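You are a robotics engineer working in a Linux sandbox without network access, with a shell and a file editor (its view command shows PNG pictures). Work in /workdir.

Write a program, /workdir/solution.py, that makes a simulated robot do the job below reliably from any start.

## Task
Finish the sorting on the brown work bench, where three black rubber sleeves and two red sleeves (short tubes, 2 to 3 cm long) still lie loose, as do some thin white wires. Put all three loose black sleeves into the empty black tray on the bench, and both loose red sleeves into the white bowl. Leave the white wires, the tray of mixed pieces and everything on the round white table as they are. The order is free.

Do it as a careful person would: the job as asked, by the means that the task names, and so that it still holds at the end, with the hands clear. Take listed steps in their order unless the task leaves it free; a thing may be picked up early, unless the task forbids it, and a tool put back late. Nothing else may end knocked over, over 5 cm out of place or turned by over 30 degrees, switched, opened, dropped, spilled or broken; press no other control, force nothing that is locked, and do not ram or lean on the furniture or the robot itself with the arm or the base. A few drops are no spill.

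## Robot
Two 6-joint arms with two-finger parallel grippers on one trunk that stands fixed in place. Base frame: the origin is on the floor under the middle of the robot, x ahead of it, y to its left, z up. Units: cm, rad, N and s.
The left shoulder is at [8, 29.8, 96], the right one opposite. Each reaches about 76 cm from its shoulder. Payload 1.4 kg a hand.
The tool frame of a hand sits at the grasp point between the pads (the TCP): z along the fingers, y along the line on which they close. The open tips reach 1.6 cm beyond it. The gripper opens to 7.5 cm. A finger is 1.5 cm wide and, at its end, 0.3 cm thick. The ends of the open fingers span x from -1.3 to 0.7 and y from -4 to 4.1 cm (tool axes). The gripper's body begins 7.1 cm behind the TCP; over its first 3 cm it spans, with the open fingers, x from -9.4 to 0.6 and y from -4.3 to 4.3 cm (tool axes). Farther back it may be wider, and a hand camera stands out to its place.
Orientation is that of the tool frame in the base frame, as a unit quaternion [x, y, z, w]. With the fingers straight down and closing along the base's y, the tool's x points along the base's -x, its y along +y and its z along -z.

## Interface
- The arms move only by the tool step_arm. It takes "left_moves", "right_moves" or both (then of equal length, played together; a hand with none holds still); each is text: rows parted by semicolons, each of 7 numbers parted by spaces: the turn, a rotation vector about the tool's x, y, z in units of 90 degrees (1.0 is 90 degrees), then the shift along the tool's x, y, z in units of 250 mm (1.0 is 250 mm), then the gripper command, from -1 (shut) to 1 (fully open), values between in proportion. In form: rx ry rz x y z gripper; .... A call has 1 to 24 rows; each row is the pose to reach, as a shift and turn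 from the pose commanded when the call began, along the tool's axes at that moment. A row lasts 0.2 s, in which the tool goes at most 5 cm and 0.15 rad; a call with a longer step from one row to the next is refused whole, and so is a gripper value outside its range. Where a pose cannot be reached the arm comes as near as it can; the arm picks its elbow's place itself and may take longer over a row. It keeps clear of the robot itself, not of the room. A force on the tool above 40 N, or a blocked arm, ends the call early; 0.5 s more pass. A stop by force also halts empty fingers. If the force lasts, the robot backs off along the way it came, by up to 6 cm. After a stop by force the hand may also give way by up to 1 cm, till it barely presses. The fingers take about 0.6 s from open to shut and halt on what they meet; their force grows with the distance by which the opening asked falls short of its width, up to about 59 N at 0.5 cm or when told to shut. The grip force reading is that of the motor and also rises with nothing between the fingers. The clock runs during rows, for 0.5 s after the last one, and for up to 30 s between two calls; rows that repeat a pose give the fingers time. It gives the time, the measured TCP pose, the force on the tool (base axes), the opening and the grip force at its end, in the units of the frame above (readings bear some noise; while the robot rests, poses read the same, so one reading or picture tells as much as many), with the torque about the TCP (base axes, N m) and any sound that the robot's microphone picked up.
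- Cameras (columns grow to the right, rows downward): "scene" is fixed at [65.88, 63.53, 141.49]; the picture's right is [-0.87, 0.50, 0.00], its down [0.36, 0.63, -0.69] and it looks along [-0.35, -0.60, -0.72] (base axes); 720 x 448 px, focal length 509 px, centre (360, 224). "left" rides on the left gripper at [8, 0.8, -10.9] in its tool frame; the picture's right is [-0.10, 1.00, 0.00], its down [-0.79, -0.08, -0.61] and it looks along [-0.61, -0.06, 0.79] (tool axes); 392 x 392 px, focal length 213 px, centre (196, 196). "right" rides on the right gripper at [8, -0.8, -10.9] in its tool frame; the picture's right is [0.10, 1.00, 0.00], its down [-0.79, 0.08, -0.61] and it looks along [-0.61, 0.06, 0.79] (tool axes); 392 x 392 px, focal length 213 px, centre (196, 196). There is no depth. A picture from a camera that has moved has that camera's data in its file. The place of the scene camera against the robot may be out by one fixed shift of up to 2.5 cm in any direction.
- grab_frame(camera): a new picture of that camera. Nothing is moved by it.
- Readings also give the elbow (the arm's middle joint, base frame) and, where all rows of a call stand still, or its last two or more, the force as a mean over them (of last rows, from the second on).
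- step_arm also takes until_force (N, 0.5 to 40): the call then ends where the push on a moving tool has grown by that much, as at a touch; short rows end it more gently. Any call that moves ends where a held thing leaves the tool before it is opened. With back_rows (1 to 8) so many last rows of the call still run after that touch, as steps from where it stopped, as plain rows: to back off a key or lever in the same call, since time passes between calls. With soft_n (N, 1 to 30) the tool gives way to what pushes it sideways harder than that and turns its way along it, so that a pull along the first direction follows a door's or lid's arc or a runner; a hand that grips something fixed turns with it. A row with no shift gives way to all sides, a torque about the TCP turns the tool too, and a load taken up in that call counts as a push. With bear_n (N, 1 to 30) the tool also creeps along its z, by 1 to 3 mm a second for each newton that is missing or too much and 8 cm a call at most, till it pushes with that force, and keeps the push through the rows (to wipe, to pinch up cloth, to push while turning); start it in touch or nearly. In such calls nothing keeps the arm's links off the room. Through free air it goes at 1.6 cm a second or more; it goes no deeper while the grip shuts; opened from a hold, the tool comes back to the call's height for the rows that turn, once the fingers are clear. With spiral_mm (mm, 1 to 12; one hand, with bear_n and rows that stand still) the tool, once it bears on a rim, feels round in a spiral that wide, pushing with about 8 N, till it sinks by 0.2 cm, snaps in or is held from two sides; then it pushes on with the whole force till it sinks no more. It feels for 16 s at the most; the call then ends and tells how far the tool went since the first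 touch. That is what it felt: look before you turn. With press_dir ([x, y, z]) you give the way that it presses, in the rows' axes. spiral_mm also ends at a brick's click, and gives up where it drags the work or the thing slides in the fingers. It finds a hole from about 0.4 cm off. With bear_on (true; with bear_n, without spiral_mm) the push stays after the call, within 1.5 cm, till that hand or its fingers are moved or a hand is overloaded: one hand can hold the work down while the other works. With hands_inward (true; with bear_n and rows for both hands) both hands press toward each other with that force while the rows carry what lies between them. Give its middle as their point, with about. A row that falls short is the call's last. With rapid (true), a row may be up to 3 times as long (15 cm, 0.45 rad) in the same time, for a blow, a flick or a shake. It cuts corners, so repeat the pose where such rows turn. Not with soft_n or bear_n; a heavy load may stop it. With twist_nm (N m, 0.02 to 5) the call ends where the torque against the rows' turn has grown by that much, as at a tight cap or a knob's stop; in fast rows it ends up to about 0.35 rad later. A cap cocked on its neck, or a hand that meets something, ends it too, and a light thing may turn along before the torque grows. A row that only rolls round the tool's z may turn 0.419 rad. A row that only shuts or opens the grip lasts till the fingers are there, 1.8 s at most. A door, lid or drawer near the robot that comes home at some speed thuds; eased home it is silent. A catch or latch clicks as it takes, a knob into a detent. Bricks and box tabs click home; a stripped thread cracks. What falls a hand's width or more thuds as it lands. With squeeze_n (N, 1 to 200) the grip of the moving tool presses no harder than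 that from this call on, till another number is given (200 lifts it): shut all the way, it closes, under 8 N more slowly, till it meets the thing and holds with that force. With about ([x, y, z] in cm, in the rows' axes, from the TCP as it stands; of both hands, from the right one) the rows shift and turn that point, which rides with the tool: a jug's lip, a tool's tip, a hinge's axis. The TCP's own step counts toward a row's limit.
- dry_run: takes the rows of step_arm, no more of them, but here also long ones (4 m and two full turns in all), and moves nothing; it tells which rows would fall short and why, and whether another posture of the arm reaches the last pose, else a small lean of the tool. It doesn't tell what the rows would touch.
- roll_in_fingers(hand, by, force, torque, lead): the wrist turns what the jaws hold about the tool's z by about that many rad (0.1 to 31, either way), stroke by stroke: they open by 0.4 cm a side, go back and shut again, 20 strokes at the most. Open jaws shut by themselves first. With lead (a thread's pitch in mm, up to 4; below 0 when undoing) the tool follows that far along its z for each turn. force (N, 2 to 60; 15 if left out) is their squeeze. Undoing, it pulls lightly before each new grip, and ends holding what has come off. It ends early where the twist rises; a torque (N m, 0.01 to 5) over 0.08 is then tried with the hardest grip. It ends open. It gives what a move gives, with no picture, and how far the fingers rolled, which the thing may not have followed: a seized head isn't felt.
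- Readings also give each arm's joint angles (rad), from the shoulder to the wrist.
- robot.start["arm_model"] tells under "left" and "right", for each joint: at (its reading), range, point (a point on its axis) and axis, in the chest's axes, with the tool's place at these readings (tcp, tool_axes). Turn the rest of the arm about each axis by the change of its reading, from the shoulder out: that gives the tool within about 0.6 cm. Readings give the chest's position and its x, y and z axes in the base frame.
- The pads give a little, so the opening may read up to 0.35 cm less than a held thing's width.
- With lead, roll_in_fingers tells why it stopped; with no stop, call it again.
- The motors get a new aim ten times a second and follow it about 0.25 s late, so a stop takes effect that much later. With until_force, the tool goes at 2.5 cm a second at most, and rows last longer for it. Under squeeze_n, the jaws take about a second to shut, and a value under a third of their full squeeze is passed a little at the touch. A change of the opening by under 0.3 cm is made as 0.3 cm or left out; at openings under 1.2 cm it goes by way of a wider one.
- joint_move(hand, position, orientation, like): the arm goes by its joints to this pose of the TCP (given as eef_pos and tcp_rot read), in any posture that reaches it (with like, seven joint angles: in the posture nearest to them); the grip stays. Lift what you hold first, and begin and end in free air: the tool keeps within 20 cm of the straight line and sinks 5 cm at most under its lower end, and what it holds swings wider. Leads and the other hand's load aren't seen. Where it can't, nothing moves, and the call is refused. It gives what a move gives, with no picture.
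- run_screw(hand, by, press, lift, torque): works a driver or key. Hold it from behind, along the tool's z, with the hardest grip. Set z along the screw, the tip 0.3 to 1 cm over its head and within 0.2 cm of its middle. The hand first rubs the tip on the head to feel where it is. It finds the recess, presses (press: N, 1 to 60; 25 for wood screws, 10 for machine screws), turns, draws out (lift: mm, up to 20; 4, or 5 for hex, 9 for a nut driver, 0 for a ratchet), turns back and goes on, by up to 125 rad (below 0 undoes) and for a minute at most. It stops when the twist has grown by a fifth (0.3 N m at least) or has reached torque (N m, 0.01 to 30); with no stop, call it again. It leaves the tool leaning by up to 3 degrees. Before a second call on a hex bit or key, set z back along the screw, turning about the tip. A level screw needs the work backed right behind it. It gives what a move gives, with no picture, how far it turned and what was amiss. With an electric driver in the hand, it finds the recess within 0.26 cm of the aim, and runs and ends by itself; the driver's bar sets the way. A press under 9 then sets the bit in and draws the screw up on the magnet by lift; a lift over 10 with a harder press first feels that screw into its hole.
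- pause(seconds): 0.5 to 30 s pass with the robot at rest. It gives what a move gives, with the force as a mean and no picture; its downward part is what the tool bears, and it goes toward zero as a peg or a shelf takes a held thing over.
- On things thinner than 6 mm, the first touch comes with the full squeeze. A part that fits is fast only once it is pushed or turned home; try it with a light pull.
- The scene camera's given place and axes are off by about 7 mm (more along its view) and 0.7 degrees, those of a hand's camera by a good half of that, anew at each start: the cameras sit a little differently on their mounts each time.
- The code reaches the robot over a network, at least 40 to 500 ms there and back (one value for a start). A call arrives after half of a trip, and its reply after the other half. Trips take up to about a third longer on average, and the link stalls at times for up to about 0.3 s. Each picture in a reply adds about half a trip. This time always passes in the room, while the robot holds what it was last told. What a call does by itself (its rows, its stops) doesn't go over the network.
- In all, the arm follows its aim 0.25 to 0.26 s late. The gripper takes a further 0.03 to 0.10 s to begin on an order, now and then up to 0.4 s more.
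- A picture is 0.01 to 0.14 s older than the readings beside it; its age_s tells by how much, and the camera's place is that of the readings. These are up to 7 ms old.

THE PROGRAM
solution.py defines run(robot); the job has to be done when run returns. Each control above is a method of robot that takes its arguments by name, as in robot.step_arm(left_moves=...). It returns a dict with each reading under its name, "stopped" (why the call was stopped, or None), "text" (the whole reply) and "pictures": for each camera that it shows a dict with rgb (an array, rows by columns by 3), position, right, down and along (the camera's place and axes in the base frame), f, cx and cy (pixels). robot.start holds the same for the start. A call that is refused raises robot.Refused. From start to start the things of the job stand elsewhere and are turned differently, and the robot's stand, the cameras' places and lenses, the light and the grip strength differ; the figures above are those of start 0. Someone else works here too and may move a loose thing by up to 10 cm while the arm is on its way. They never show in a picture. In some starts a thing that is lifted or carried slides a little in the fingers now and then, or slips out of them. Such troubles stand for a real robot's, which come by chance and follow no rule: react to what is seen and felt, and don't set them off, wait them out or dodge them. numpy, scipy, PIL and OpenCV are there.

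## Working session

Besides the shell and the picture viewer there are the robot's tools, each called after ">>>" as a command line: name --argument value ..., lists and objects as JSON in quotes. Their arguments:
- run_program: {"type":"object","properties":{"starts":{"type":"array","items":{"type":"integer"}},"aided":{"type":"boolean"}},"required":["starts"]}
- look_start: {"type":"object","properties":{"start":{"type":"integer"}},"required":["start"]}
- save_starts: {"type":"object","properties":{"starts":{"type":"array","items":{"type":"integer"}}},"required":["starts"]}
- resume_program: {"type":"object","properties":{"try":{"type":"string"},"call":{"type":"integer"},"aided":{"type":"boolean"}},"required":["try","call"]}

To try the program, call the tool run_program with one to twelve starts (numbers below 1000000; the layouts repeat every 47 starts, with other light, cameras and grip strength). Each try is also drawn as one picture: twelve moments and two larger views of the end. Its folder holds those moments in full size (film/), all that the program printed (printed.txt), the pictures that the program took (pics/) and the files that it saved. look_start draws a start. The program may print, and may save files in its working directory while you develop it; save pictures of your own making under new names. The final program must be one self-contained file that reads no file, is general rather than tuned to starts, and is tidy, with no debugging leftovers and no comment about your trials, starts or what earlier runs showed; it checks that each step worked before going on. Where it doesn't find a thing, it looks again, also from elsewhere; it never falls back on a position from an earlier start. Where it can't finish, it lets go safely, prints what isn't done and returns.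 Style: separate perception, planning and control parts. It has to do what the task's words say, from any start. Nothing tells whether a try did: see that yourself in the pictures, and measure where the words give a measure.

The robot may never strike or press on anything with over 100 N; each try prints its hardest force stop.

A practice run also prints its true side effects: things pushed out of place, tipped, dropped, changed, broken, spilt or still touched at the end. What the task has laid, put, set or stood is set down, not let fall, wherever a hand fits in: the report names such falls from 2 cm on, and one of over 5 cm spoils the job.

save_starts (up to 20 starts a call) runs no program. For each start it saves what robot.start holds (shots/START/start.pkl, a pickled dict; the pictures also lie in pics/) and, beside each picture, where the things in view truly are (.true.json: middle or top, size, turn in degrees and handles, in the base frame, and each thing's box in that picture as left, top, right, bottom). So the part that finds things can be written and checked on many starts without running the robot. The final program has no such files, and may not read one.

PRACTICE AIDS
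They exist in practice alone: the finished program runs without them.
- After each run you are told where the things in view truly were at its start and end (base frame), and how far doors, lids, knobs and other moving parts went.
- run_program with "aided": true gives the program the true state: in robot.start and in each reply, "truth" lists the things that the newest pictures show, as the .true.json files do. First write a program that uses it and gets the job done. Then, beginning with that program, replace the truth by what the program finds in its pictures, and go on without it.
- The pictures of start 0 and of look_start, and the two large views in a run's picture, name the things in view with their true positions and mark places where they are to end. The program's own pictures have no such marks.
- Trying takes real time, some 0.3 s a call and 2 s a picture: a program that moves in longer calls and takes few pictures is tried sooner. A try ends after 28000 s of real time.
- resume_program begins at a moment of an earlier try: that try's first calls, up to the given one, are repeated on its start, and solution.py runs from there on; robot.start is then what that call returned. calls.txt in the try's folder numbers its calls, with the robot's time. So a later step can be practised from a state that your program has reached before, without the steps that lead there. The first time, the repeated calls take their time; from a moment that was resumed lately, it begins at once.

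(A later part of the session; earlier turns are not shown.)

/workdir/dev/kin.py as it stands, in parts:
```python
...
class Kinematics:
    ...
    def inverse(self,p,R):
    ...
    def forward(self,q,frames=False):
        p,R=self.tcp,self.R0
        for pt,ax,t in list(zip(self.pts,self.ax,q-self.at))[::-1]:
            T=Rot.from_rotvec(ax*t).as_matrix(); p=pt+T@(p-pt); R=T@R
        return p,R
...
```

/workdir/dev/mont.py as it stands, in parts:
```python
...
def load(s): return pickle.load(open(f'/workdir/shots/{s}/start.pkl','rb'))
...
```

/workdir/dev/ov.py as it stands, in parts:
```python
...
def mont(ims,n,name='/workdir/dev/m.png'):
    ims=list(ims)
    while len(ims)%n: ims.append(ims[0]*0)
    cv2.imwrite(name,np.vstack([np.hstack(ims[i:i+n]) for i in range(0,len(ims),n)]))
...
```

```bash
cd /workdir; cat dev/e1.py; echo ------; cat dev/e2.py; echo ------; cat dev/f1.py; echo -----; cat dev/ov.py; echo ----; cat dev/tru.py; echo ----; cat dev/mont.py; echo; echo -----; cat solution.py | tail -120
```

```text
import sys; sys.path.insert(0,'dev')
from ov import *
from kin import *
from scipy.optimize import least_squares
np.set_printoptions(precision=2,suppress=True,linewidth=200)
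def blobs(p):
    im=p['rgb'].astype(np.float32); b=cv2.GaussianBlur(im,(0,0),.8)+6
    a=np.log(b[...,0]/((b[...,1]+b[...,2])/2))
    med=lambda x,s,o:cv2.medianBlur(np.clip(x*s+o,0,255).astype(np.uint8),41).astype(np.float32)/s-o/s
    d=a-med(a,200,60); lum=b.mean(2); rel=lum/med(lum,1,0); rg=b[...,0]-b[...,1]
    out=[]
    for kind,m in (('g',d<-.14),('red',(rg>1.8*med(rg,1,50)+15)&(d>.05))):
        n,lab,st,c=cv2.connectedComponentsWithStats(m.astype(np.uint8))
        for i in range(1,n):
            x,y,w,h,A=st[i]
            if A<12 or A>1500 or x<2 or y<2 or x+w>390: continue
            if y+h>160 and abs(c[i][0]-196)<45+(y+h-160)*.8: continue
            if kind=='g': k='whi' if np.percentile(rel[lab==i],80)>1.55 else 'bla'
            else: k='red'
            out.append((k,c[i]))
    return out
DATA={}
for s in (1,4,12,13,15,17):
    L=pickle.load(open(f'runs/005_start{s}/log.pkl','rb')); S=L[0]
    for h in ('left','right'):
        K=Kinematics(S['arm_model'][h],np.array(S['chest position'])); views=[]
        for r in L:
            if h not in r['pictures']: continue
            p=r['pictures'][h]; st=r['state']; B=blobs(p); X=[];U=[]
            for t in r['truth']:
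                k=t['name'][:3]
                if k not in('bla','red','whi') or (k=='whi' and t['yaw'] not in (0,-30,-90)): continue
                if (np.array(t['centre'])-p['position'])@p['along']<3: continue
                u=proj(p,t['centre']); c=sorted([(np.linalg.norm(b-u),i) for i,(kk,b) in enumerate(B) if kk==k])
                if c and c[0][0]<30 and (len(c)==1 or c[1][0]>c[0][0]*1.8): X.append(t['centre']);U.append(B[c[0][1]][1])
            if X: views.append((p,np.array(st[h+'_joint angles'])[[0,1,3,4,5,6]],np.array(X),np.array(U)))
        DATA[s,h]=(K,views)
pickle.dump(DATA,open('dev/e1.pkl','wb'))
------
import sys; sys.path.insert(0,'dev')
from ov import *
from kin import *
from scipy.optimize import least_squares
np.set_printoptions(precision=1,suppress=True,linewidth=200)
DATA=pickle.load(open('dev/e1.pkl','rb')); rv=lambda v:Rot.from_rotvec(np.radians(v)).as_matrix()
for (s,h),(K,views) in DATA.items():
    F=[K.forward(v[1]) for v in views]
    def res(x,model):
        out=[]
        for (p,q,X,U),(P,R) in zip(views,F):
            c=R.T@(p['position']-P)+x[:3]; A=R.T@np.stack([p['right'],p['down'],p['along']],1)
            P2,R2=P,R
            if model=='tool': R2=R@rv(x[3:6]); P2=P+x[6:9]
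            if model=='base': R2=rv(x[3:6])@R; P2=P+x[6:9]
            if model=='both': R2=rv(x[3:6])@R@rv(x[9:12]); P2=P+x[6:9]
            if model=='joint': P2,R2=K.forward(q+np.radians(x[3:9]))
            if model=='joint+': P2,R2=K.forward(q+np.radians(x[3:9])); P2=P2+x[9:12]
            if model=='jrot': _,R2=K.forward(q+np.radians(x[3:9])); P2=P+x[9:12]
            Y=(X-(P2+R2@c))@(R2@A); out.append((Y[:,:2]/Y[:,2:]*p['f']+195.5-U).ravel())
        return np.concatenate(out+[x*.3])
    print(s,h,sum(len(v[2]) for v in views))
    for model,n in (('tool',9),('base',9),('both',12),('joint',9),('joint+',12),('jrot',12)):
        o=least_squares(res,np.zeros(n),args=(model,),loss='soft_l1',max_nfev=30)
        o=least_squares(res,o.x,args=(model,),loss='cauchy',max_nfev=30); e=np.abs(o.fun[:-n])
        print('   %7s med %.2f p80 %.2f'%(model,np.median(e),np.percentile(e,80)),o.x)
------
import sys; sys.path.insert(0,'dev')
from ov import *
from kin import *
from scipy.optimize import least_squares
from scipy.ndimage import map_coordinates
np.set_printoptions(precision=2,suppress=True,linewidth=200)
def nominal(h):
    sg=1 if h=='left' else -1
    al=np.array([-.6098,-.0598*sg,.7903]); ri=np.array([-.0975*sg,.9952,0]); al/=np.linalg.norm(al); ri-=al*(ri@al); ri/=np.linalg.norm(ri)
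    return np.array([8.02,.79*sg,-10.91]),np.stack([ri,np.cross(al,ri),al],1)
G={}
for s in range(20):
    d=pickle.load(open(f'shots/{s}/start.pkl','rb'))
    for h in ('left','right'): G[s,h]=[(d['pictures'][h]['rgb'],d[h+'_opening'])]
for r in pickle.load(open('runs/003_start0/log.pkl','rb'))[:-2]:
    if 'left' in r['pictures']: G[0,'left'].append((r['pictures']['left']['rgb'],r['state']['left_opening']))
for s in (1,4,12,13,15,17):
    for r in pickle.load(open(f'runs/005_start{s}/log.pkl','rb'))[1::3]:
        for h in ('left','right'):
            if h in r['pictures']: G[s,h].append((r['pictures'][h]['rgb'],r['state'][h+'_opening']))
keys=list(G)
IM={k:[cv2.GaussianBlur(np.log(i[...,0].astype(np.float32)+10),(0,0),.7) for i,_ in G[k]] for k in keys}
M0=np.array([[.45,.2,1.6],[.7,.72,-.9],[1.1,2.2,-4.2],[.45,0,1.6],[-.6,0,1.6],[-4.2,0.15,-2.8]])
SEG=[(0,1,8,1),(1,2,14,1),(3,0,2,1),(3,4,3,-1),(4,5,14,-1)]
def pts(M,op):
    A=[];B=[];S=[]
    for side in (1,-1):
        for a,b,n,sg in SEG:
            t=((np.arange(n)+1)/(n+1))[:,None]; f=lambda t:(M[a]+(M[b]-M[a])*t+[0,op/2,0])*[1,side,1]
            A.append(f(t)); B.append(f(t+.01)); S+=[side*sg]*n
    return np.vstack(A),np.vstack(B),np.array(S)
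def pj(h,m,X):
    c,A=nominal(h); Y=(X-c-m[:3])@(Rot.from_rotvec(np.radians(m[3:])).as_matrix()@A); return Y[:,:2]/Y[:,2:]*212.9+195.5
def normals(h,m,M,op):
    A,B,S=pts(M,op); u=pj(h,m,A); t=pj(h,m,B)-u; t/=np.linalg.norm(t,axis=1)[:,None]; return u,np.c_[t[:,1],-t[:,0]]*S[:,None]
M=M0.copy(); mount={k:np.zeros(6) for k in keys}
for it,rad in enumerate((14,8,5,3,2,1.5)):
    OBS={}
    for k in keys:
        OBS[k]=[]
        for im,(_,op) in zip(IM[k],G[k]):
            u,n=normals(k[1],mount[k],M,op); t=np.arange(-rad,rad+.01,.1); P=u[:,None]+n[:,None]*t[None,:,None]
            v=np.gradient(map_coordinates(im,[P[...,1],P[...,0]],order=3),axis=1)*10; j=v.argmax(1)
            OBS[k].append((op,P[np.arange(len(u)),j],n,(v.max(1)>.06)*1.))
    def rk(k,m,M): return np.concatenate([((pj(k[1],m,pts(M,op)[0])-e)*n).sum(1)*w for op,e,n,w in OBS[k]]+[m[:3]*.7,m[3:]*3])
    if it<2:
        for k in keys: mount[k]=least_squares(lambda m:rk(k,m,M),mount[k],loss='soft_l1').x
        continue
    def res(x):
        Mx=x[:18].reshape(6,3)
        return np.concatenate([rk(k,x[18+6*i:24+6*i],Mx) for i,k in enumerate(keys)]+[(Mx-M0).ravel()*.5,(Mx-M0)[[0,3,4,2,5],2]*300,(Mx-M0)[[0,3],0]*20,(Mx-M0)[1]*10])
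    x0=np.r_[M.ravel(),np.concatenate([mount[k] for k in keys])]; sp=np.zeros((len(res(x0)),len(x0))); sp[:,:18]=1; a=0
    for i,k in enumerate(keys): n=len(rk(k,mount[k],M)); sp[a:a+n,18+6*i:24+6*i]=1; a+=n
    o=least_squares(res,x0,loss='soft_l1',f_scale=.4,jac_sparsity=sp,max_nfev=15,x_scale='jac'); M=o.x[:18].reshape(6,3); mount={k:o.x[18+6*i:24+6*i] for i,k in enumerate(keys)}
    print(rad,np.percentile(np.abs(o.fun),[50,80,95]))
print(M); mm=np.array(list(mount.values())); print(mm.mean(0),mm.std(0),np.abs(mm).max(0))
pickle.dump(mount,open('dev/mount.pkl','wb'))
ims=[]
for k,j in (((0,'left'),4),((0,'left'),0),((1,'left'),1),((13,'right'),2)):
    rgb,op=G[k][j]; im=cv2.resize(rgb[150:290,100:290,::-1],None,fx=4,fy=4,interpolation=cv2.INTER_CUBIC)
    for u in pj(k[1],mount[k],pts(M,op)[0]): cv2.circle(im,tuple(np.round((u-[100,150]+.5)*4-.5).astype(int)),1,(0,255,0),-1)
    ims.append(im)
mont(ims,2)
for k in keys:
    if len(G[k])>1: print(k,mount[k])
-----
import pickle,cv2,numpy as np,sys
def proj(p,X):
    d=np.array(X,float)-p['position']; z=d@p['along']
    return np.stack([p['cx']+p['f']*(d@p['right'])/z,p['cy']+p['f']*(d@p['down'])/z],-1)
def mont(ims,n,name='/workdir/dev/m.png'):
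    ims=list(ims)
    while len(ims)%n: ims.append(ims[0]*0)
    cv2.imwrite(name,np.vstack([np.hstack(ims[i:i+n]) for i in range(0,len(ims),n)]))
if __name__=='__main__':
    L=pickle.load(open(sys.argv[1],'rb')); ims=[];sc=[]
    for r in L:
        for c,p in r['pictures'].items():
            im=p['rgb'][...,::-1].copy()
            for t in r['truth']:
                u=proj(p,t['centre']); cv2.circle(im,tuple(np.round(u).astype(int)),2,(0,255,0),-1)
            (sc if c=='scene' else ims).append(im)
    mont(ims[1:],4); mont([cv2.resize(s[:250,130:420],None,fx=1.8,fy=1.8,interpolation=cv2.INTER_CUBIC) for s in sc[3:]],3,'/workdir/dev/m1.png')
----
import json,pickle,numpy as np,glob,sys
def truth(s):
    T={}
    for c in ('scene','left','right'):
        for t in json.load(open(f'/workdir/shots/{s}/pics/000_{c}.true.json'))['things']:
            T[(t['name'],tuple(t['centre']))]=t
    return sorted(T.values(),key=lambda t:(t['name'],t['centre'][1]))
if __name__=='__main__':
  for s in range(20):
    d=pickle.load(open(f'shots/{s}/start.pkl','rb'))
    print(s,d['left_eef_pos'],d['right_eef_pos'],d['pictures']['scene']['position'],d['pictures']['scene']['f'],d['pictures']['left']['f'],d['chest position'])
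    print('   ',' '.join(f"{t['name'].split()[0][:3]}({t['centre'][0]:.0f},{t['centre'][1]:.0f},{t['yaw']:.0f})" for t in truth(s)), set((t['foot_top_z'][0]) for t in truth(s)))
----
import pickle,cv2,numpy as np,sys
def load(s): return pickle.load(open(f'/workdir/shots/{s}/start.pkl','rb'))
if __name__=='__main__':
    cam=sys.argv[1]; ss=[int(a) for a in sys.argv[3:]]; n=int(sys.argv[2])
    ims=[]
    for s in ss:
        im=np.array(load(s)['pictures'][cam]['rgb'])[...,::-1].copy()
        cv2.putText(im,str(s),(5,20),0,0.7,(0,255,255),2); ims.append(im)
    while len(ims)%n: ims.append(ims[0]*0)
    cv2.imwrite('/workdir/dev/m.png',np.vstack([np.hstack(ims[i:i+n]) for i in range(0,len(ims),n)]))

-----
import numpy as np, pickle, time, cv2
from scipy.spatial.transform import Rotation as Rot
np.set_printoptions(precision=2,suppress=True,linewidth=200)
D=np.diag([-1.,1,-1])
Z=lambda a:Rot.from_euler('z',a,degrees=True).as_matrix()
Y=lambda a:Rot.from_euler('y',-a,degrees=True).as_matrix()
X=lambda a:Rot.from_euler('x',a,degrees=True).as_matrix()
class Rig:
    def __init__(s,robot):
        s.robot=robot; s.r=robot.start; s.log=[]
        s.cmd={h:list(s.pose(h)) for h in ('left','right')}
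    def pose(s,h): return np.array(s.r[h+'_eef_pos']),Rot.from_quat(s.r[h+'_tcp_rot']).as_matrix()
    def move(s,h,p,R,g=1,step=3.,hold=0,quiet=False,**kw):
        p=np.array(p,float)
        p0,R0=s.cmd[h]; d=R0.T@(p-p0); w=Rot.from_matrix(R0.T@R).as_rotvec()
        n=int(max(1,np.ceil(np.linalg.norm(d)/step),np.ceil(np.linalg.norm(w)/.14)))
        if n+hold>24:
            s.move(h,(p+p0)/2,R0@Rot.from_rotvec(w/2).as_matrix(),g,step,quiet=True); return s.move(h,p,R,g,step,hold,**kw)
        rows=[' '.join('%.5f'%v for v in [*(w*min(k,n)/n/(np.pi/2)),*(d*min(k,n)/n/25),g]) for k in range(1,n+1+hold)]
        r=s.r=s.robot.step_arm(**{h+'_moves':';'.join(rows)},**kw)
        s.cmd[h]=[p,R]
        e=Rot.from_matrix(s.pose(h)[1]@R.T).as_rotvec()
        if not quiet: print(h,p,'at',s.pose(h)[0],'err',s.pose(h)[0]-p,np.round(np.degrees(e),1),'F',r[h+'_contact_force'],'op',r[h+'_opening'],r[h+'_finger_force'],r['stopped'],r['clock'])
        return r
    def pic(s,c,tag=None):
        r=s.robot.grab_frame(camera=c); r['state']={k:v for k,v in s.r.items() if k!='pictures'}; r['tag']=tag; s.log.append(r); return r['pictures'][c]
    def save(s): pickle.dump(s.log,open('log.pkl','wb'))

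def run(robot):
    g=Rig(robot); h='right'
    def show(n): print(n,g.r['clock'],g.r['right_eef_pos'],[t['centre'] for t in g.r['truth'] if t['centre'][2]>80 and 'sleeve' in t['name']])
    for p,R in [([68.05053787272658, -14.874078935383121, 88.75252658734408], [[0.05419122184988851, -0.6759588215519683, 0.7349442040321771], [-0.9921463378206473, -0.11954762420344991, -0.03679687345942314], [0.11273400473457085, -0.7271781330000131, -0.6771285011451821]]), ([35.41315708715789, -10.997338265584464, 90.42648063566735], [[-0.9302430652179737, -0.3137762908210424, 0.19024268430732622], [-0.3369531132757288, 0.9357285312086271, -0.104281903204434], [-0.1452943187728346, -0.16111038203894196, -0.9761828751476868]]), ([60.41716099642561, 0.5881617683201057, 86.85717516217709], [[-0.40681145086928816, 0.6939616197661531, 0.5940721452257814], [0.9053377562592735, 0.21947094351559218, 0.3635877501289064], [0.12193436977755301, 0.685747603163083, -0.7175529487243696]]), ([67.68853342264714, -1.3744632459433532, 90.4170004110228], [[-0.1601686768251528, 0.7286975492321354, 0.6658422310931917], [0.9869525220804012, 0.12946843965703975, 0.09572169185668754], [-0.016453392453075734, 0.6724862860132176, -0.7399266727189486]]), ([53.02958632086465, 8.52615988507705, 91.18376085831024], [[-0.4732689893890363, -0.7532521078634561, 0.4567578414017001], [-0.4033481279285377, 0.6462500146114742, 0.647820350337355], [-0.7831518060882096, 0.1223608622637557, -0.6096729188727723]])]:
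        R=np.array(R)
        try: g.r=robot.joint_move(hand=h,position=p,orientation=Rot.from_matrix(R).as_quat().tolist())
        except robot.Refused as e: print(e); continue
        g.cmd[h]=[np.array(p,float),R]; show('jm')
        for i in range(3): g.move(h,p,R,-1,quiet=True); show('still')
```

View /workdir/start0/pics/000_scene.png

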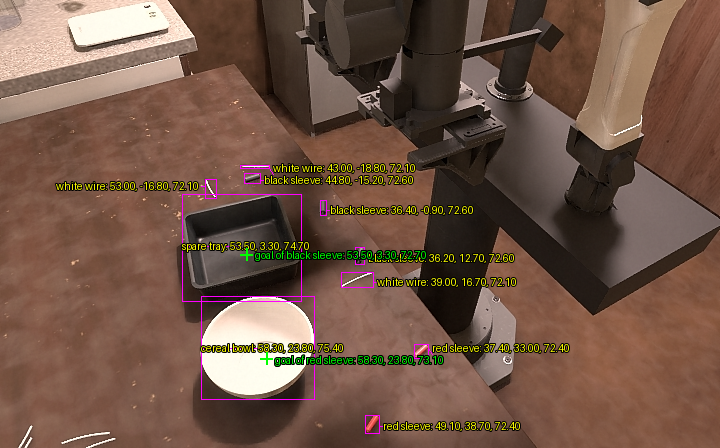

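```bash
cd /workdir; python3 dev/mont.py scene 3 1 2 3 10 11 12 13 16 18; cat shots/0/pics/000_scene.true.json | head -80; python3 dev/tru.py
```

```text
{"time_s": 0.0, "things": [{"name": "black sleeve", "centre": [36.2, 12.7, 72.6], "size": [2.9, 1.2, 1.1], "yaw": 50.0, "tilt": 0, "foot_top_z": [72.0, 73.1], "box": [355, 247, 364, 264]}, {"name": "spare tray", "centre": [53.5, 3.3, 74.7], "size": [16.2, 16.2, 5.5], "yaw": -10.0, "tilt": 0, "foot_top_z": [72.0, 77.5], "box": [182, 194, 301, 301]}, {"name": "black sleeve", "centre": [36.4, -0.9, 72.6], "size": [2.9, 1.2, 1.1], "yaw": -117.0, "tilt": 0, "foot_top_z": [72.0, 73.1], "box": [320, 200, 326, 215]}, {"name": "black sleeve", "centre": [44.8, -15.2, 72.6], "size": [2.9, 1.2, 1.1], "yaw": 177.0, "tilt": 0, "foot_top_z": [72.0, 73.1], "box": [244, 173, 260, 183]}, {"name": "red sleeve", "centre": [37.4, 33.0, 72.4], "size": [2.3, 0.8, 0.7], "yaw": 14.0, "tilt": 0, "foot_top_z": [72.0, 72.7], "box": [414, 344, 428, 358]}, {"name": "cereal bowl", "centre": [58.3, 23.8, 75.4], "size": [15.0, 14.8, 6.8], "yaw": 177.0, "tilt": 0, "foot_top_z": [72.0, 78.8], "box": [201, 296, 314, 399]}, {"name": "red sleeve", "centre": [49.1, 38.7, 72.4], "size": [2.3, 0.8, 0.7], "yaw": -154.0, "tilt": 0, "foot_top_z": [72.0, 72.7], "box": [365, 415, 379, 433]}, {"name": "white wire", "centre": [39.0, 16.7, 72.1], "size": [5.8, 0.4, 0.3], "yaw": 0.0, "tilt": 0, "foot_top_z": [72.0, 72.3], "box": [341, 272, 373, 287]}, {"name": "white wire", "centre": [43.0, -18.8, 72.1], "size": [5.8, 0.5, 0.3], "yaw": -30.0, "tilt": 0, "foot_top_z": [72.0, 72.3], "box": [240, 165, 269, 168]}, {"name": "white wire", "centre": [53.0, -16.8, 72.1], "size": [5.8, 0.5, 0.3], "yaw": -90.0, "tilt": 0, "foot_top_z": [72.0, 72.3], "box": [205, 179, 216, 198]}]}0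 [32.17, 27.43, 103.12] [27.24, -0.63, 97.98] [ 65.88  63.53 141.49] 508.6 212.9 [-0.02, -0.01, 96.02]
    bla(45,-15,177) bla(36,-1,-117) bla(36,13,50) cer(58,24,177) red(37,33,14) red(49,39,-154) spa(54,3,-10) whi(43,-19,-30) whi(53,-17,-90) whi(39,17,0) {72.0}
1 [30.98, 23.94, 97.86] [26.8, -4.6, 97.99] [ 73.28 -35.74 161.88] 533.0 212.9 [-0.0, 0.01, 96.01]
    bla(37,-20,-123) bla(43,-11,37) bla(36,10,-55) cer(68,24,-22) red(53,30,-176) red(41,36,-45) spa(60,-0,3) whi(43,-17,-30) whi(53,-15,-90) whi(39,18,0) {72.0}
2 [31.69, 10.19, 98.04] [28.36, -17.51, 101.37] [ 77.6   38.5  153.78] 576.4 212.9 [-0.01, -0.01, 96.01]
    bla(40,-38,-62) bla(36,-20,135) bla(44,-18,23) cer(63,9,129) red(50,10,159) red(43,20,10) spa(64,-19,115) whi(46,-35,-30) whi(56,-33,-90) whi(42,0,0) {72.0}
3 [27.26, 0.4, 98.11] [29.75, -29.94, 97.93] [121.22  41.56 168.92] 615.4 212.9 [0.0, -0.02, 96.01]
    bla(39,-30,-80) bla(44,-26,-156) bla(44,-21,-36) cer(56,-10,171) red(45,-2,93) red(43,11,128) spa(64,-34,-11) whi(43,-47,-30) whi(39,-11,0) {72.0}
4 [33.11, 21.79, 97.95] [25.91, -8.83, 100.09] [109.03  42.41 134.36] 615.4 212.9 [-0.0, -0.01, 96.0]
    bla(54,-7,-6) bla(42,-4,-88) bla(38,-3,102) cer(54,11,-1) red(40,18,120) red(46,26,66) spa(69,-14,66) whi(44,-25,-30) whi(40,10,0) {72.0}
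5 [27.15, -0.4, 98.13] [27.21, -28.54, 97.89] [129.83  13.79 168.19] 615.4 212.9 [-0.01, -0.01, 96.0]
    bla(35,-38,-135) bla(33,-28,102) bla(39,-14,-33) cer(61,-6,-115) red(39,4,143) red(34,11,76) spa(63,-30,89) whi(43,-44,-30) whi(39,-8,0) {72.0}
6 [34.61, 27.72, 98.18] [32.03, -9.72, 97.99] [114.78  10.88 131.08] 604.1 212.9 [-0.01, -0.01, 96.01]
    bla(37,-13,177) bla(35,-4,-1) bla(42,2,143) cer(60,22,-154) red(40,20,-76) red(40,39,-16) spa(63,-0,103) whi(43,-19,-30) whi(53,-17,-90) whi(39,17,0) {72.0}
7 [31.41, 23.76, 97.88] [26.29, -7.5, 97.93] [105.14   9.23 158.2 ] 511.9 212.9 [0.02, -0.02, 96.0]
    bla(50,-18,-88) bla(49,-5,-118) bla(43,18,124) cer(60,20,126) red(46,29,-89) red(60,38,-100) spa(71,-8,-35) whi(48,-22,-30) whi(58,-20,-90) whi(44,13,0) {72.0}
8 [30.18, 14.02, 97.99] [25.95, -8.26, 100.71] [ 89.82  49.26 143.06] 571.7 212.9 [0.01, 0.01, 96.0]
    bla(35,-22,-102) bla(50,-2,164) bla(33,5,-173) cer(65,12,-109) red(51,22,-38) red(54,28,-20) spa(66,-10,-109) whi(43,-20,-30) whi(39,16,0) {72.0}
9 [26.89, 5.27, 97.91] [27.41, -18.93, 102.84] [ 99.11 -15.51 159.14] 527.5 212.9 [0.0, 0.01, 96.01]
    bla(41,-29,-141) bla(49,-19,-9) bla(46,-8,1) cer(62,2,-87) red(50,5,130) red(51,12,116) spa(67,-27,-144) whi(43,-43,-30) whi(39,-8,0) {72.0}
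10 [34.3, 19.57, 97.99] [31.13, -11.74, 97.98] [ 72.99 -52.94 149.19] 548.5 212.9 [-0.01, -0.0, 96.0]
    bla(41,-8,139) bla(54,-4,-70) bla(45,-3,21) cer(73,14,86) red(45,6,121) spa(72,-7,119) whi(52,-25,-30) whi(62,-23,-90) whi(48,10,0) {72.0}
11 [28.95, 16.61, 97.93] [30.67, -12.7, 97.91] [127.19  36.24 172.68] 615.4 212.9 [0.01, 0.01, 95.99]
    bla(56,-21,167) bla(55,-7,-160) bla(44,-1,-13) cer(62,26,-74) red(60,8,94) red(45,26,-84) spa(68,-7,-166) whi(53,-25,-30) whi(63,-23,-90) whi(49,10,0) {72.0}
12 [31.63, 23.57, 97.95] [27.06, -4.1, 98.01] [ 95.34  28.52 153.93] 545.4 212.9 [0.02, 0.0, 96.0]
    bla(43,-18,-69) bla(46,-2,73) bla(39,14,-165) cer(62,19,-7) red(50,29,140) red(58,29,-174) spa(71,-2,70) whi(48,-18,-30) whi(58,-16,-90) whi(44,17,0) {72.0}
13 [31.27, 11.61, 98.0] [29.6, -15.45, 97.97] [118.73  -1.68 149.56] 529.0 212.9 [0.01, -0.0, 95.99]
    bla(59,-23,34) bla(42,-20,-156) bla(50,-2,-148) cer(71,5,-61) red(48,18,-51) red(50,24,-178) spa(80,-16,173) whi(58,-30,-30) whi(54,6,0) {72.0}
14 [28.01, 18.02, 101.64] [26.94, -3.43, 97.97] [144.18  37.69 162.68] 615.4 212.9 [-0.0, -0.01, 95.99]
    bla(48,-10,66) bla(47,0,173) bla(40,8,177) cer(72,17,-62) red(60,31,-118) red(50,37,-42) spa(69,-13,-27) {72.0}
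15 [31.44, 10.35, 97.99] [30.12, -13.64, 98.03] [ 91.93  33.38 160.77] 615.4 212.9 [-0.0, 0.02, 96.01]
    bla(34,-19,29) bla(35,-12,16) bla(49,-11,164) cer(61,4,-136) red(46,-1,-155) red(45,31,-140) spa(66,-20,129) whi(43,-34,-30) whi(53,-32,-90) whi(39,2,0) {72.0}
16 [25.6, 9.13, 101.58] [30.26, -14.01, 97.97] [ 46.18  66.13 149.03] 532.7 212.9 [-0.0, -0.0, 96.0]
    bla(59,-21,-169) bla(46,-8,-47) bla(45,0,69) cer(62,8,10) red(38,14,159) red(59,27,28) spa(72,-17,-1) whi(44,6,0) {72.0}
17 [29.17, 16.14, 101.93] [31.5, -11.02, 98.01] [ 10.48  63.52 133.82] 539.4 212.9 [-0.01, 0.02, 96.0]
    bla(37,-28,49) bla(43,-9,163) bla(31,2,-180) cer(50,13,-83) red(40,26,-174) red(50,27,-34) spa(69,-7,2) whi(42,-25,-30) whi(38,10,0) whi(62,22,-17) whi(62,24,-6) {72.0}
18 [32.31, 22.48, 97.9] [26.23, -7.58, 100.44] [122.75  -3.74 184.  ] 615.4 212.9 [-0.01, -0.0, 96.03]
    bla(53,-17,-20) bla(39,-12,83) bla(55,17,13) cer(69,18,57) red(56,22,68) red(48,40,-13) spa(74,-4,4) whi(48,-21,-30) whi(58,-19,-90) whi(44,14,0) {72.0}
19 [26.55, 6.72, 97.97] [27.97, -18.16, 101.32] [ 83.38  28.91 156.67] 615.4 212.9 [-0.0, 0.03, 96.01]
    bla(46,-25,-108) bla(50,-17,139) bla(56,-6,-74) cer(71,3,138) red(42,-2,-37) red(43,9,7) spa(72,-21,-178) whi(54,-35,-30) whi(50,0,0) {72.0}
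```

View /workdir/dev/m.png

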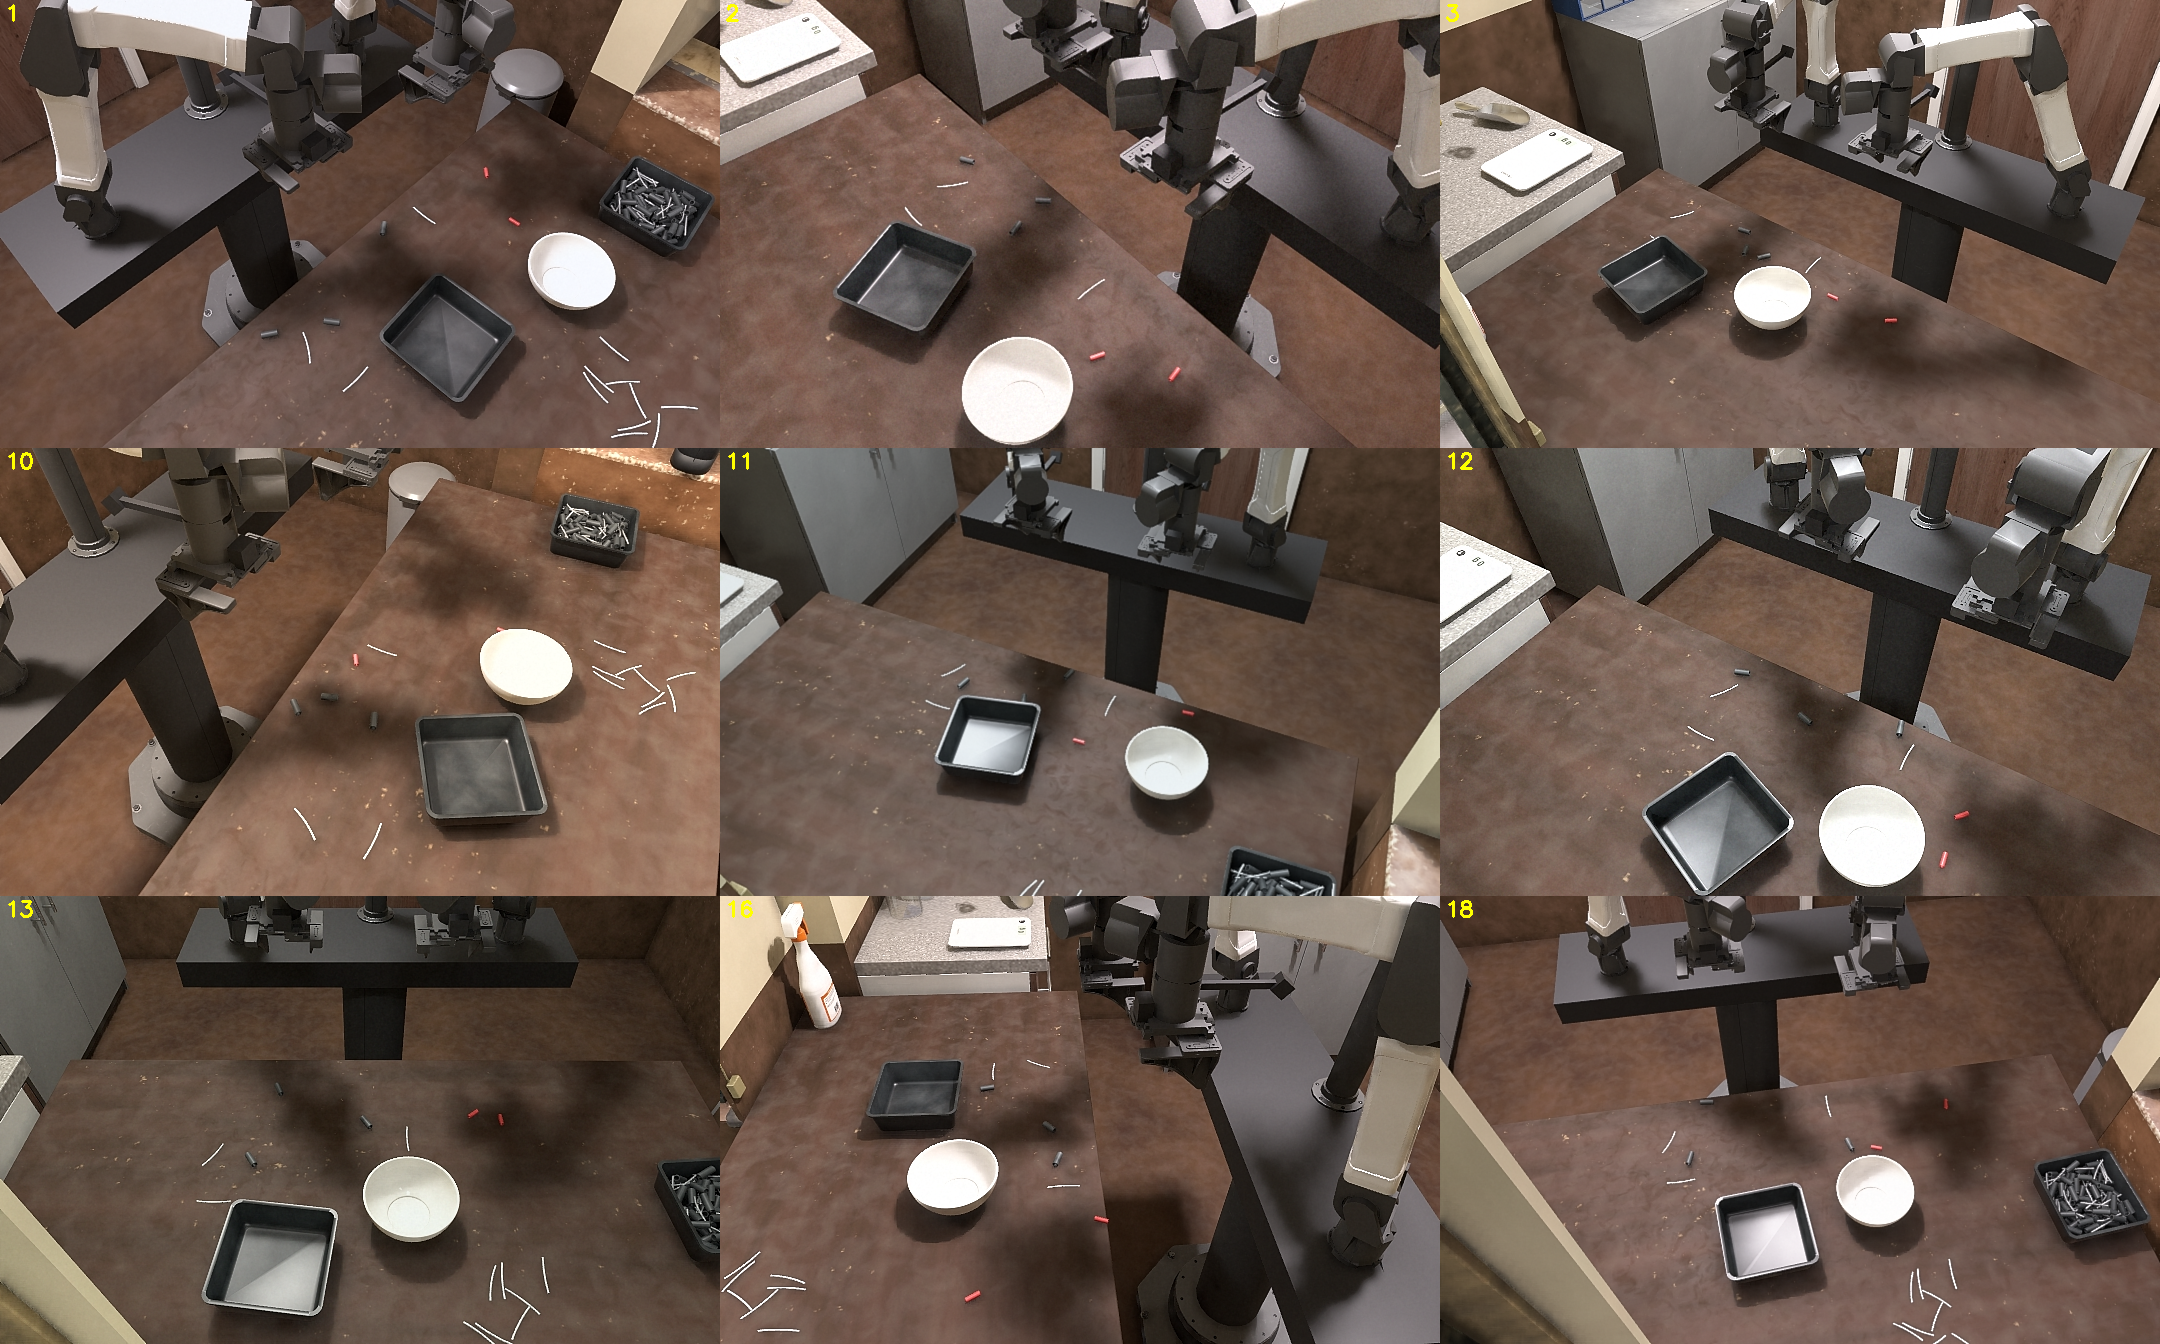

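```bash
cd /workdir; cat > dev/v1.py <<'E'
import sys; sys.path.insert(0,'dev')
from ov import *
L=pickle.load(open('runs/005_start13/log.pkl','rb')); ims=[]
for r in L[1:]:
    for c,p in r['pictures'].items():
        if c!='scene': ims.append(p['rgb'][...,::-1].copy())
ims=ims[::2][:10]
for r in pickle.load(open('runs/006_start13/log.pkl','rb')):
    for c,p in r['pictures'].items():
        if c=='right': ims.append(p['rgb'][...,::-1].copy())
mont(ims[:15],5)
E
python3 dev/v1.py; cat runs/006_start13/calls.txt | head -30; ls runs/006_start13
```

```text
1 1.4 s joint_move
2 2.6 s joint_move
3 4.2 s step_arm
4 5.1 s step_arm
5 6.0 s step_arm
6 6.2 s grab_frame
7 7.3 s step_arm
8 8.2 s step_arm
9 9.1 s step_arm
10 10.1 s step_arm
11 11.0 s step_arm
12 11.9 s step_arm
13 12.8 s step_arm
14 13.8 s step_arm
15 14.7 s step_arm
16 15.6 s step_arm
17 16.5 s step_arm
18 17.5 s step_arm
19 18.5 s step_arm
20 19.4 s step_arm
21 19.6 s grab_frame
22 22.5 s step_arm
23 22.7 s grab_frame
24 24.4 s step_arm
25 24.6 s grab_frame
26 26.1 s joint_move
27 27.1 s step_arm
28 28.1 s joint_move
29 29.1 s step_arm
30 31.1 s joint_move
calls.txt
film
film.png
log.pkl
out.txt
pics
printed.txt
rec.pkl
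solution.py
```

View /workdir/dev/m.png

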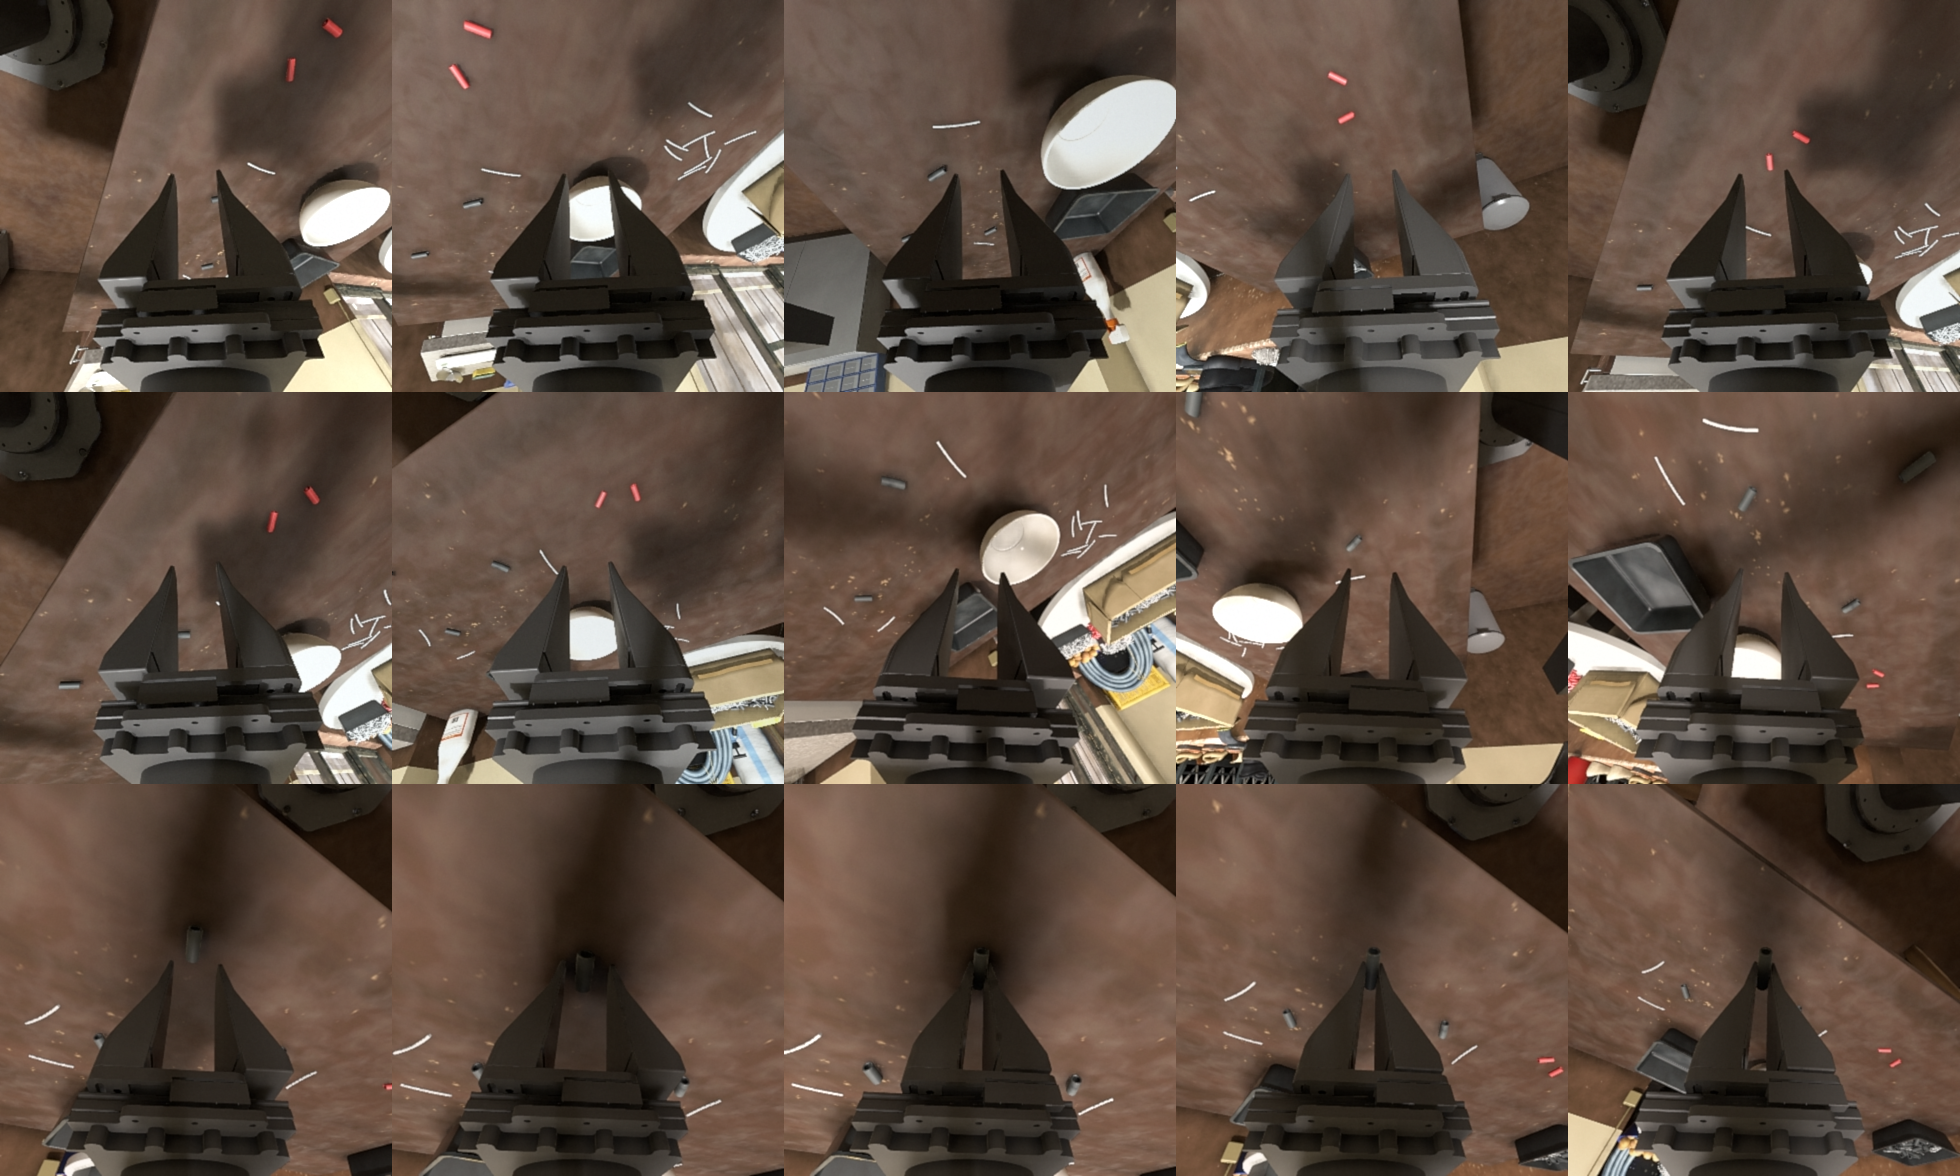

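```bash
cd /workdir; cat > dev/v2.py <<'E'
import sys; sys.path.insert(0,'dev')
from ov import *
from kin import *
from scipy.optimize import least_squares
np.set_printoptions(precision=5,suppress=True,linewidth=200)
L=pickle.load(open('runs/005_start13/log.pkl','rb'))
r=L[3]; p=list(r['pictures'].values())[0]
print({k:v for k,v in p.items() if k!='rgb'}); print({k:v for k,v in r['state'].items() if k not in('truth','arm_model')})
def back(s,uv,z=72):
    p=pickle.load(open(f'shots/{s}/start.pkl','rb'))['pictures']['scene']
    d=p['along']+(uv[0]-p['cx'])/p['f']*p['right']+(uv[1]-p['cy'])/p['f']*p['down']; return (p['position']+d*(z-p['position'][2])/d[2]).round(1)
print('s1 wire (39,18): corner',back(1,(490,97)),'left edge',back(1,(600,160)),back(1,(700,205)))
print('s10 wire (48,10): corner',back(10,(440,30)),back(10,(560,58)),back(10,(715,97)))
print('s13 wire (54,6): right corner',back(13,(68,165)),back(13,(0,290)),'left',back(13,(672,168)),back(13,(719,250)))
print('s16 wire (44,6): right corner',back(16,(357,95)),'bottle',back(16,(108,127)),'back',back(16,(5,190)))
F={12:([-0.66,0.04,-1.51,7.09,-2.09,-0.05],[2.05,-0.21,-1.44]),13:([0.29,0.04,-0.93,5.22,1.23,-2.43],[1.6,0.34,-1.08]),15:([0.45,0.25,-1.11,-3.49,0.15,2.78],[-2.03,-0.46,-0.36]),4:([-0.18,0.35,-0.19,1.13,-1.01,2.39],[0.43,-0.31,-0.19])}
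for s,(dq,b) in F.items():
    S=pickle.load(open(f'shots/{s}/start.pkl','rb')); K=Kinematics(S['arm_model']['right'],np.array(S['chest position']))
    D=np.diag([-1.,1,-1])
    print(s,[ (K.forward(K.inverse(P,D)[0]+np.radians(dq))[0]+b-P).round(2) for P in (np.array(S['right_eef_pos']),np.array([40,-15,75.]),np.array([45,-15,80.]),np.array([40,-30,85.]))])
print(S['arm_model']['right']); print(K.sign,K.zero,K.range)
E
python3 dev/v2.py
```

```text
{'position': array([ 39.94,   3.94, 103.43]), 'right': array([-0.4157,  0.8782, -0.2367]), 'down': array([0.5267, 0.4446, 0.7245]), 'along': array([ 0.7415,  0.1765, -0.6473]), 'f': 212.9, 'cx': 196.0, 'cy': 196.0, 'age_s': 0.05}
{'stopped': None, 'text': "clock: 16.4\nleft_eef_pos: [49.86, 6.15, 94.38]\nleft_tcp_rot: [-0.275, 0.95, -0.101, 0.109]\nleft_contact_force: [-2.0, 0.9, -0.3]\nleft_mean force: [-2.31, 0.41, -0.41]\nleft_moment: [0.03, -0.04, -0.02]\nleft_opening: 2.85\nleft_finger_force: 0.1\nleft_joint angles: [0.421, 0.749, 0.0, 0.956, 1.138, 1.557, 0.984]\nleft_elbow: [24.2, 21.9, 115.31]\nright_eef_pos: [22.04, -36.04, 97.03]\nright_tcp_rot: [0.173, 0.985, -0.003, -0.001]\nright_contact_force: [1.9, -0.1, 1.2]\nright_mean force: [1.89, -0.49, 1.39]\nright_moment: [-0.01, 0.09, 0.0]\nright_opening: 2.83\nright_finger_force: 0.0\nright_joint angles: [-0.353, -0.215, 0.0, 2.056, 1.304, 1.578, -0.003]\nright_elbow: [2.59, -28.7, 121.79]\nleft joints allow a turn about the tool's z of: [3.142, -1.047]\nchest position: [0.01, -0.0, 95.99]\nchest axes: [[1.0, 0.0, 0.0], [0.0, 1.0, 0.0], [0.0, 0.0, 1.0]]", 'clock': 16.4, 'left_eef_pos': [49.86, 6.15, 94.38], 'left_tcp_rot': [-0.275, 0.95, -0.101, 0.109], 'left_contact_force': [-2.0, 0.9, -0.3], 'left_mean force': [-2.31, 0.41, -0.41], 'left_moment': [0.03, -0.04, -0.02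], 'left_opening': 2.85, 'left_finger_force': 0.1, 'left_joint angles': [0.421, 0.749, 0.0, 0.956, 1.138, 1.557, 0.984], 'left_elbow': [24.2, 21.9, 115.31], 'right_eef_pos': [22.04, -36.04, 97.03], 'right_tcp_rot': [0.173, 0.985, -0.003, -0.001], 'right_contact_force': [1.9, -0.1, 1.2], 'right_mean force': [1.89, -0.49, 1.39], 'right_moment': [-0.01, 0.09, 0.0], 'right_opening': 2.83, 'right_finger_force': 0.0, 'right_joint angles': [-0.353, -0.215, 0.0, 2.056, 1.304, 1.578, -0.003], 'right_elbow': [2.59, -28.7, 121.79], "left joints allow a turn about the tool's z of": [3.142, -1.047], 'chest position': [0.01, -0.0, 95.99], 'chest axes': [[1.0, 0.0, 0.0], [0.0, 1.0, 0.0], [0.0, 0.0, 1.0]], 'cmd': (array([49.87708,  6.2505 , 94.11781]), array([[-0.82196, -0.51082,  0.25187],
       [-0.55223,  0.82301, -0.13302],
       [-0.13934, -0.24843, -0.95858]]))}
s1 wire (39,18): corner [25.6 56.9 72. ] left edge [55.3 57.9 72. ] [76.7 61.7 72. ]
s10 wire (48,10): corner [34.4 69.2 72. ] [64.7 70.8 72. ] [99.3 71.5 72. ]
s13 wire (54,6): right corner [ 32.6 -65.6  72. ] [ 65.4 -65.5  72. ] left [33.2 65.7 72. ] [56.  65.7 72. ]
s16 wire (44,6): right corner [ 36.7 -61.9  72. ] bottle [100.6 -51.8  72. ] back [117.  -28.7  72. ]
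12 [array([ 0.26, -1.69, -0.26]), array([ 0.2 , -0.72, -0.35]), array([ 0.04, -0.75, -0.26]), array([-0.02,  0.02, -0.29])]
13 [array([ 0.11, -0.88, -0.36]), array([ 0.21, -0.58, -0.42]), array([ 0.08, -0.54, -0.36]), array([-0.03, -0.04, -0.32])]
15 [array([-0.46,  0.88, -0.22]), array([-0.14,  0.77, -0.38]), array([-0.21,  0.7 , -0.34]), array([ 0.05, -0.01, -0.33])]
4 [array([ 0.03, -0.21, -0.16]), array([-0.06, -0.13, -0.23]), array([-0.05, -0.12, -0.25]), array([ 0.01,  0.06, -0.22])]
{'at': [0.71925, 0.19129, 0.0, 1.53118, 1.41494, 1.57516, 0.71541], 'range': [[-2.58309, 3.01942], [-1.53589, 2.05949], [0.0, 0.0], [0.03491, 3.05433], [-1.53589, 1.53589], [0.03491, 3.10669], [-2.05949, 2.05949]], 'point': [[6.0, -30.0, -4.09], [7.5, -28.68, 0.0], [7.5, -28.68, 0.0], [11.28, -25.37, 25.92], [30.18, -8.82, 28.15], [33.18, -6.2, 20.76], [30.23, -8.8, 17.22]], 'axis': [[0.0, 0.0, 1.0], [-0.6588, 0.7523, 0.0], [0.0, 0.0, 0.0], [-0.6588, 0.7523, 0.0], [-0.6588, 0.7523, 0.0], [-0.7523, -0.6588, -0.0042], [0.006, -0.0006, -1.0]], 'slides': [False, False, False, False, False, False, False], 'tcp': [25.91, -8.83, 4.09], 'tool_axes': [[-1.0, -0.0037, -0.006], [-0.0037, 1.0, -0.0006], [0.006, -0.0006, -1.0]]}
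[ 1. -1. -1. -1. -1.  1.] [ 0.00006  1.57041  0.24064 -0.24031  1.57076 -0.00007] [[-2.58309  3.01942]
 [-1.53589  2.05949]
 [ 0.03491  3.05433]
 [-1.53589  1.53589]
 [ 0.03491  3.10669]
 [-2.05949  2.05949]]
```

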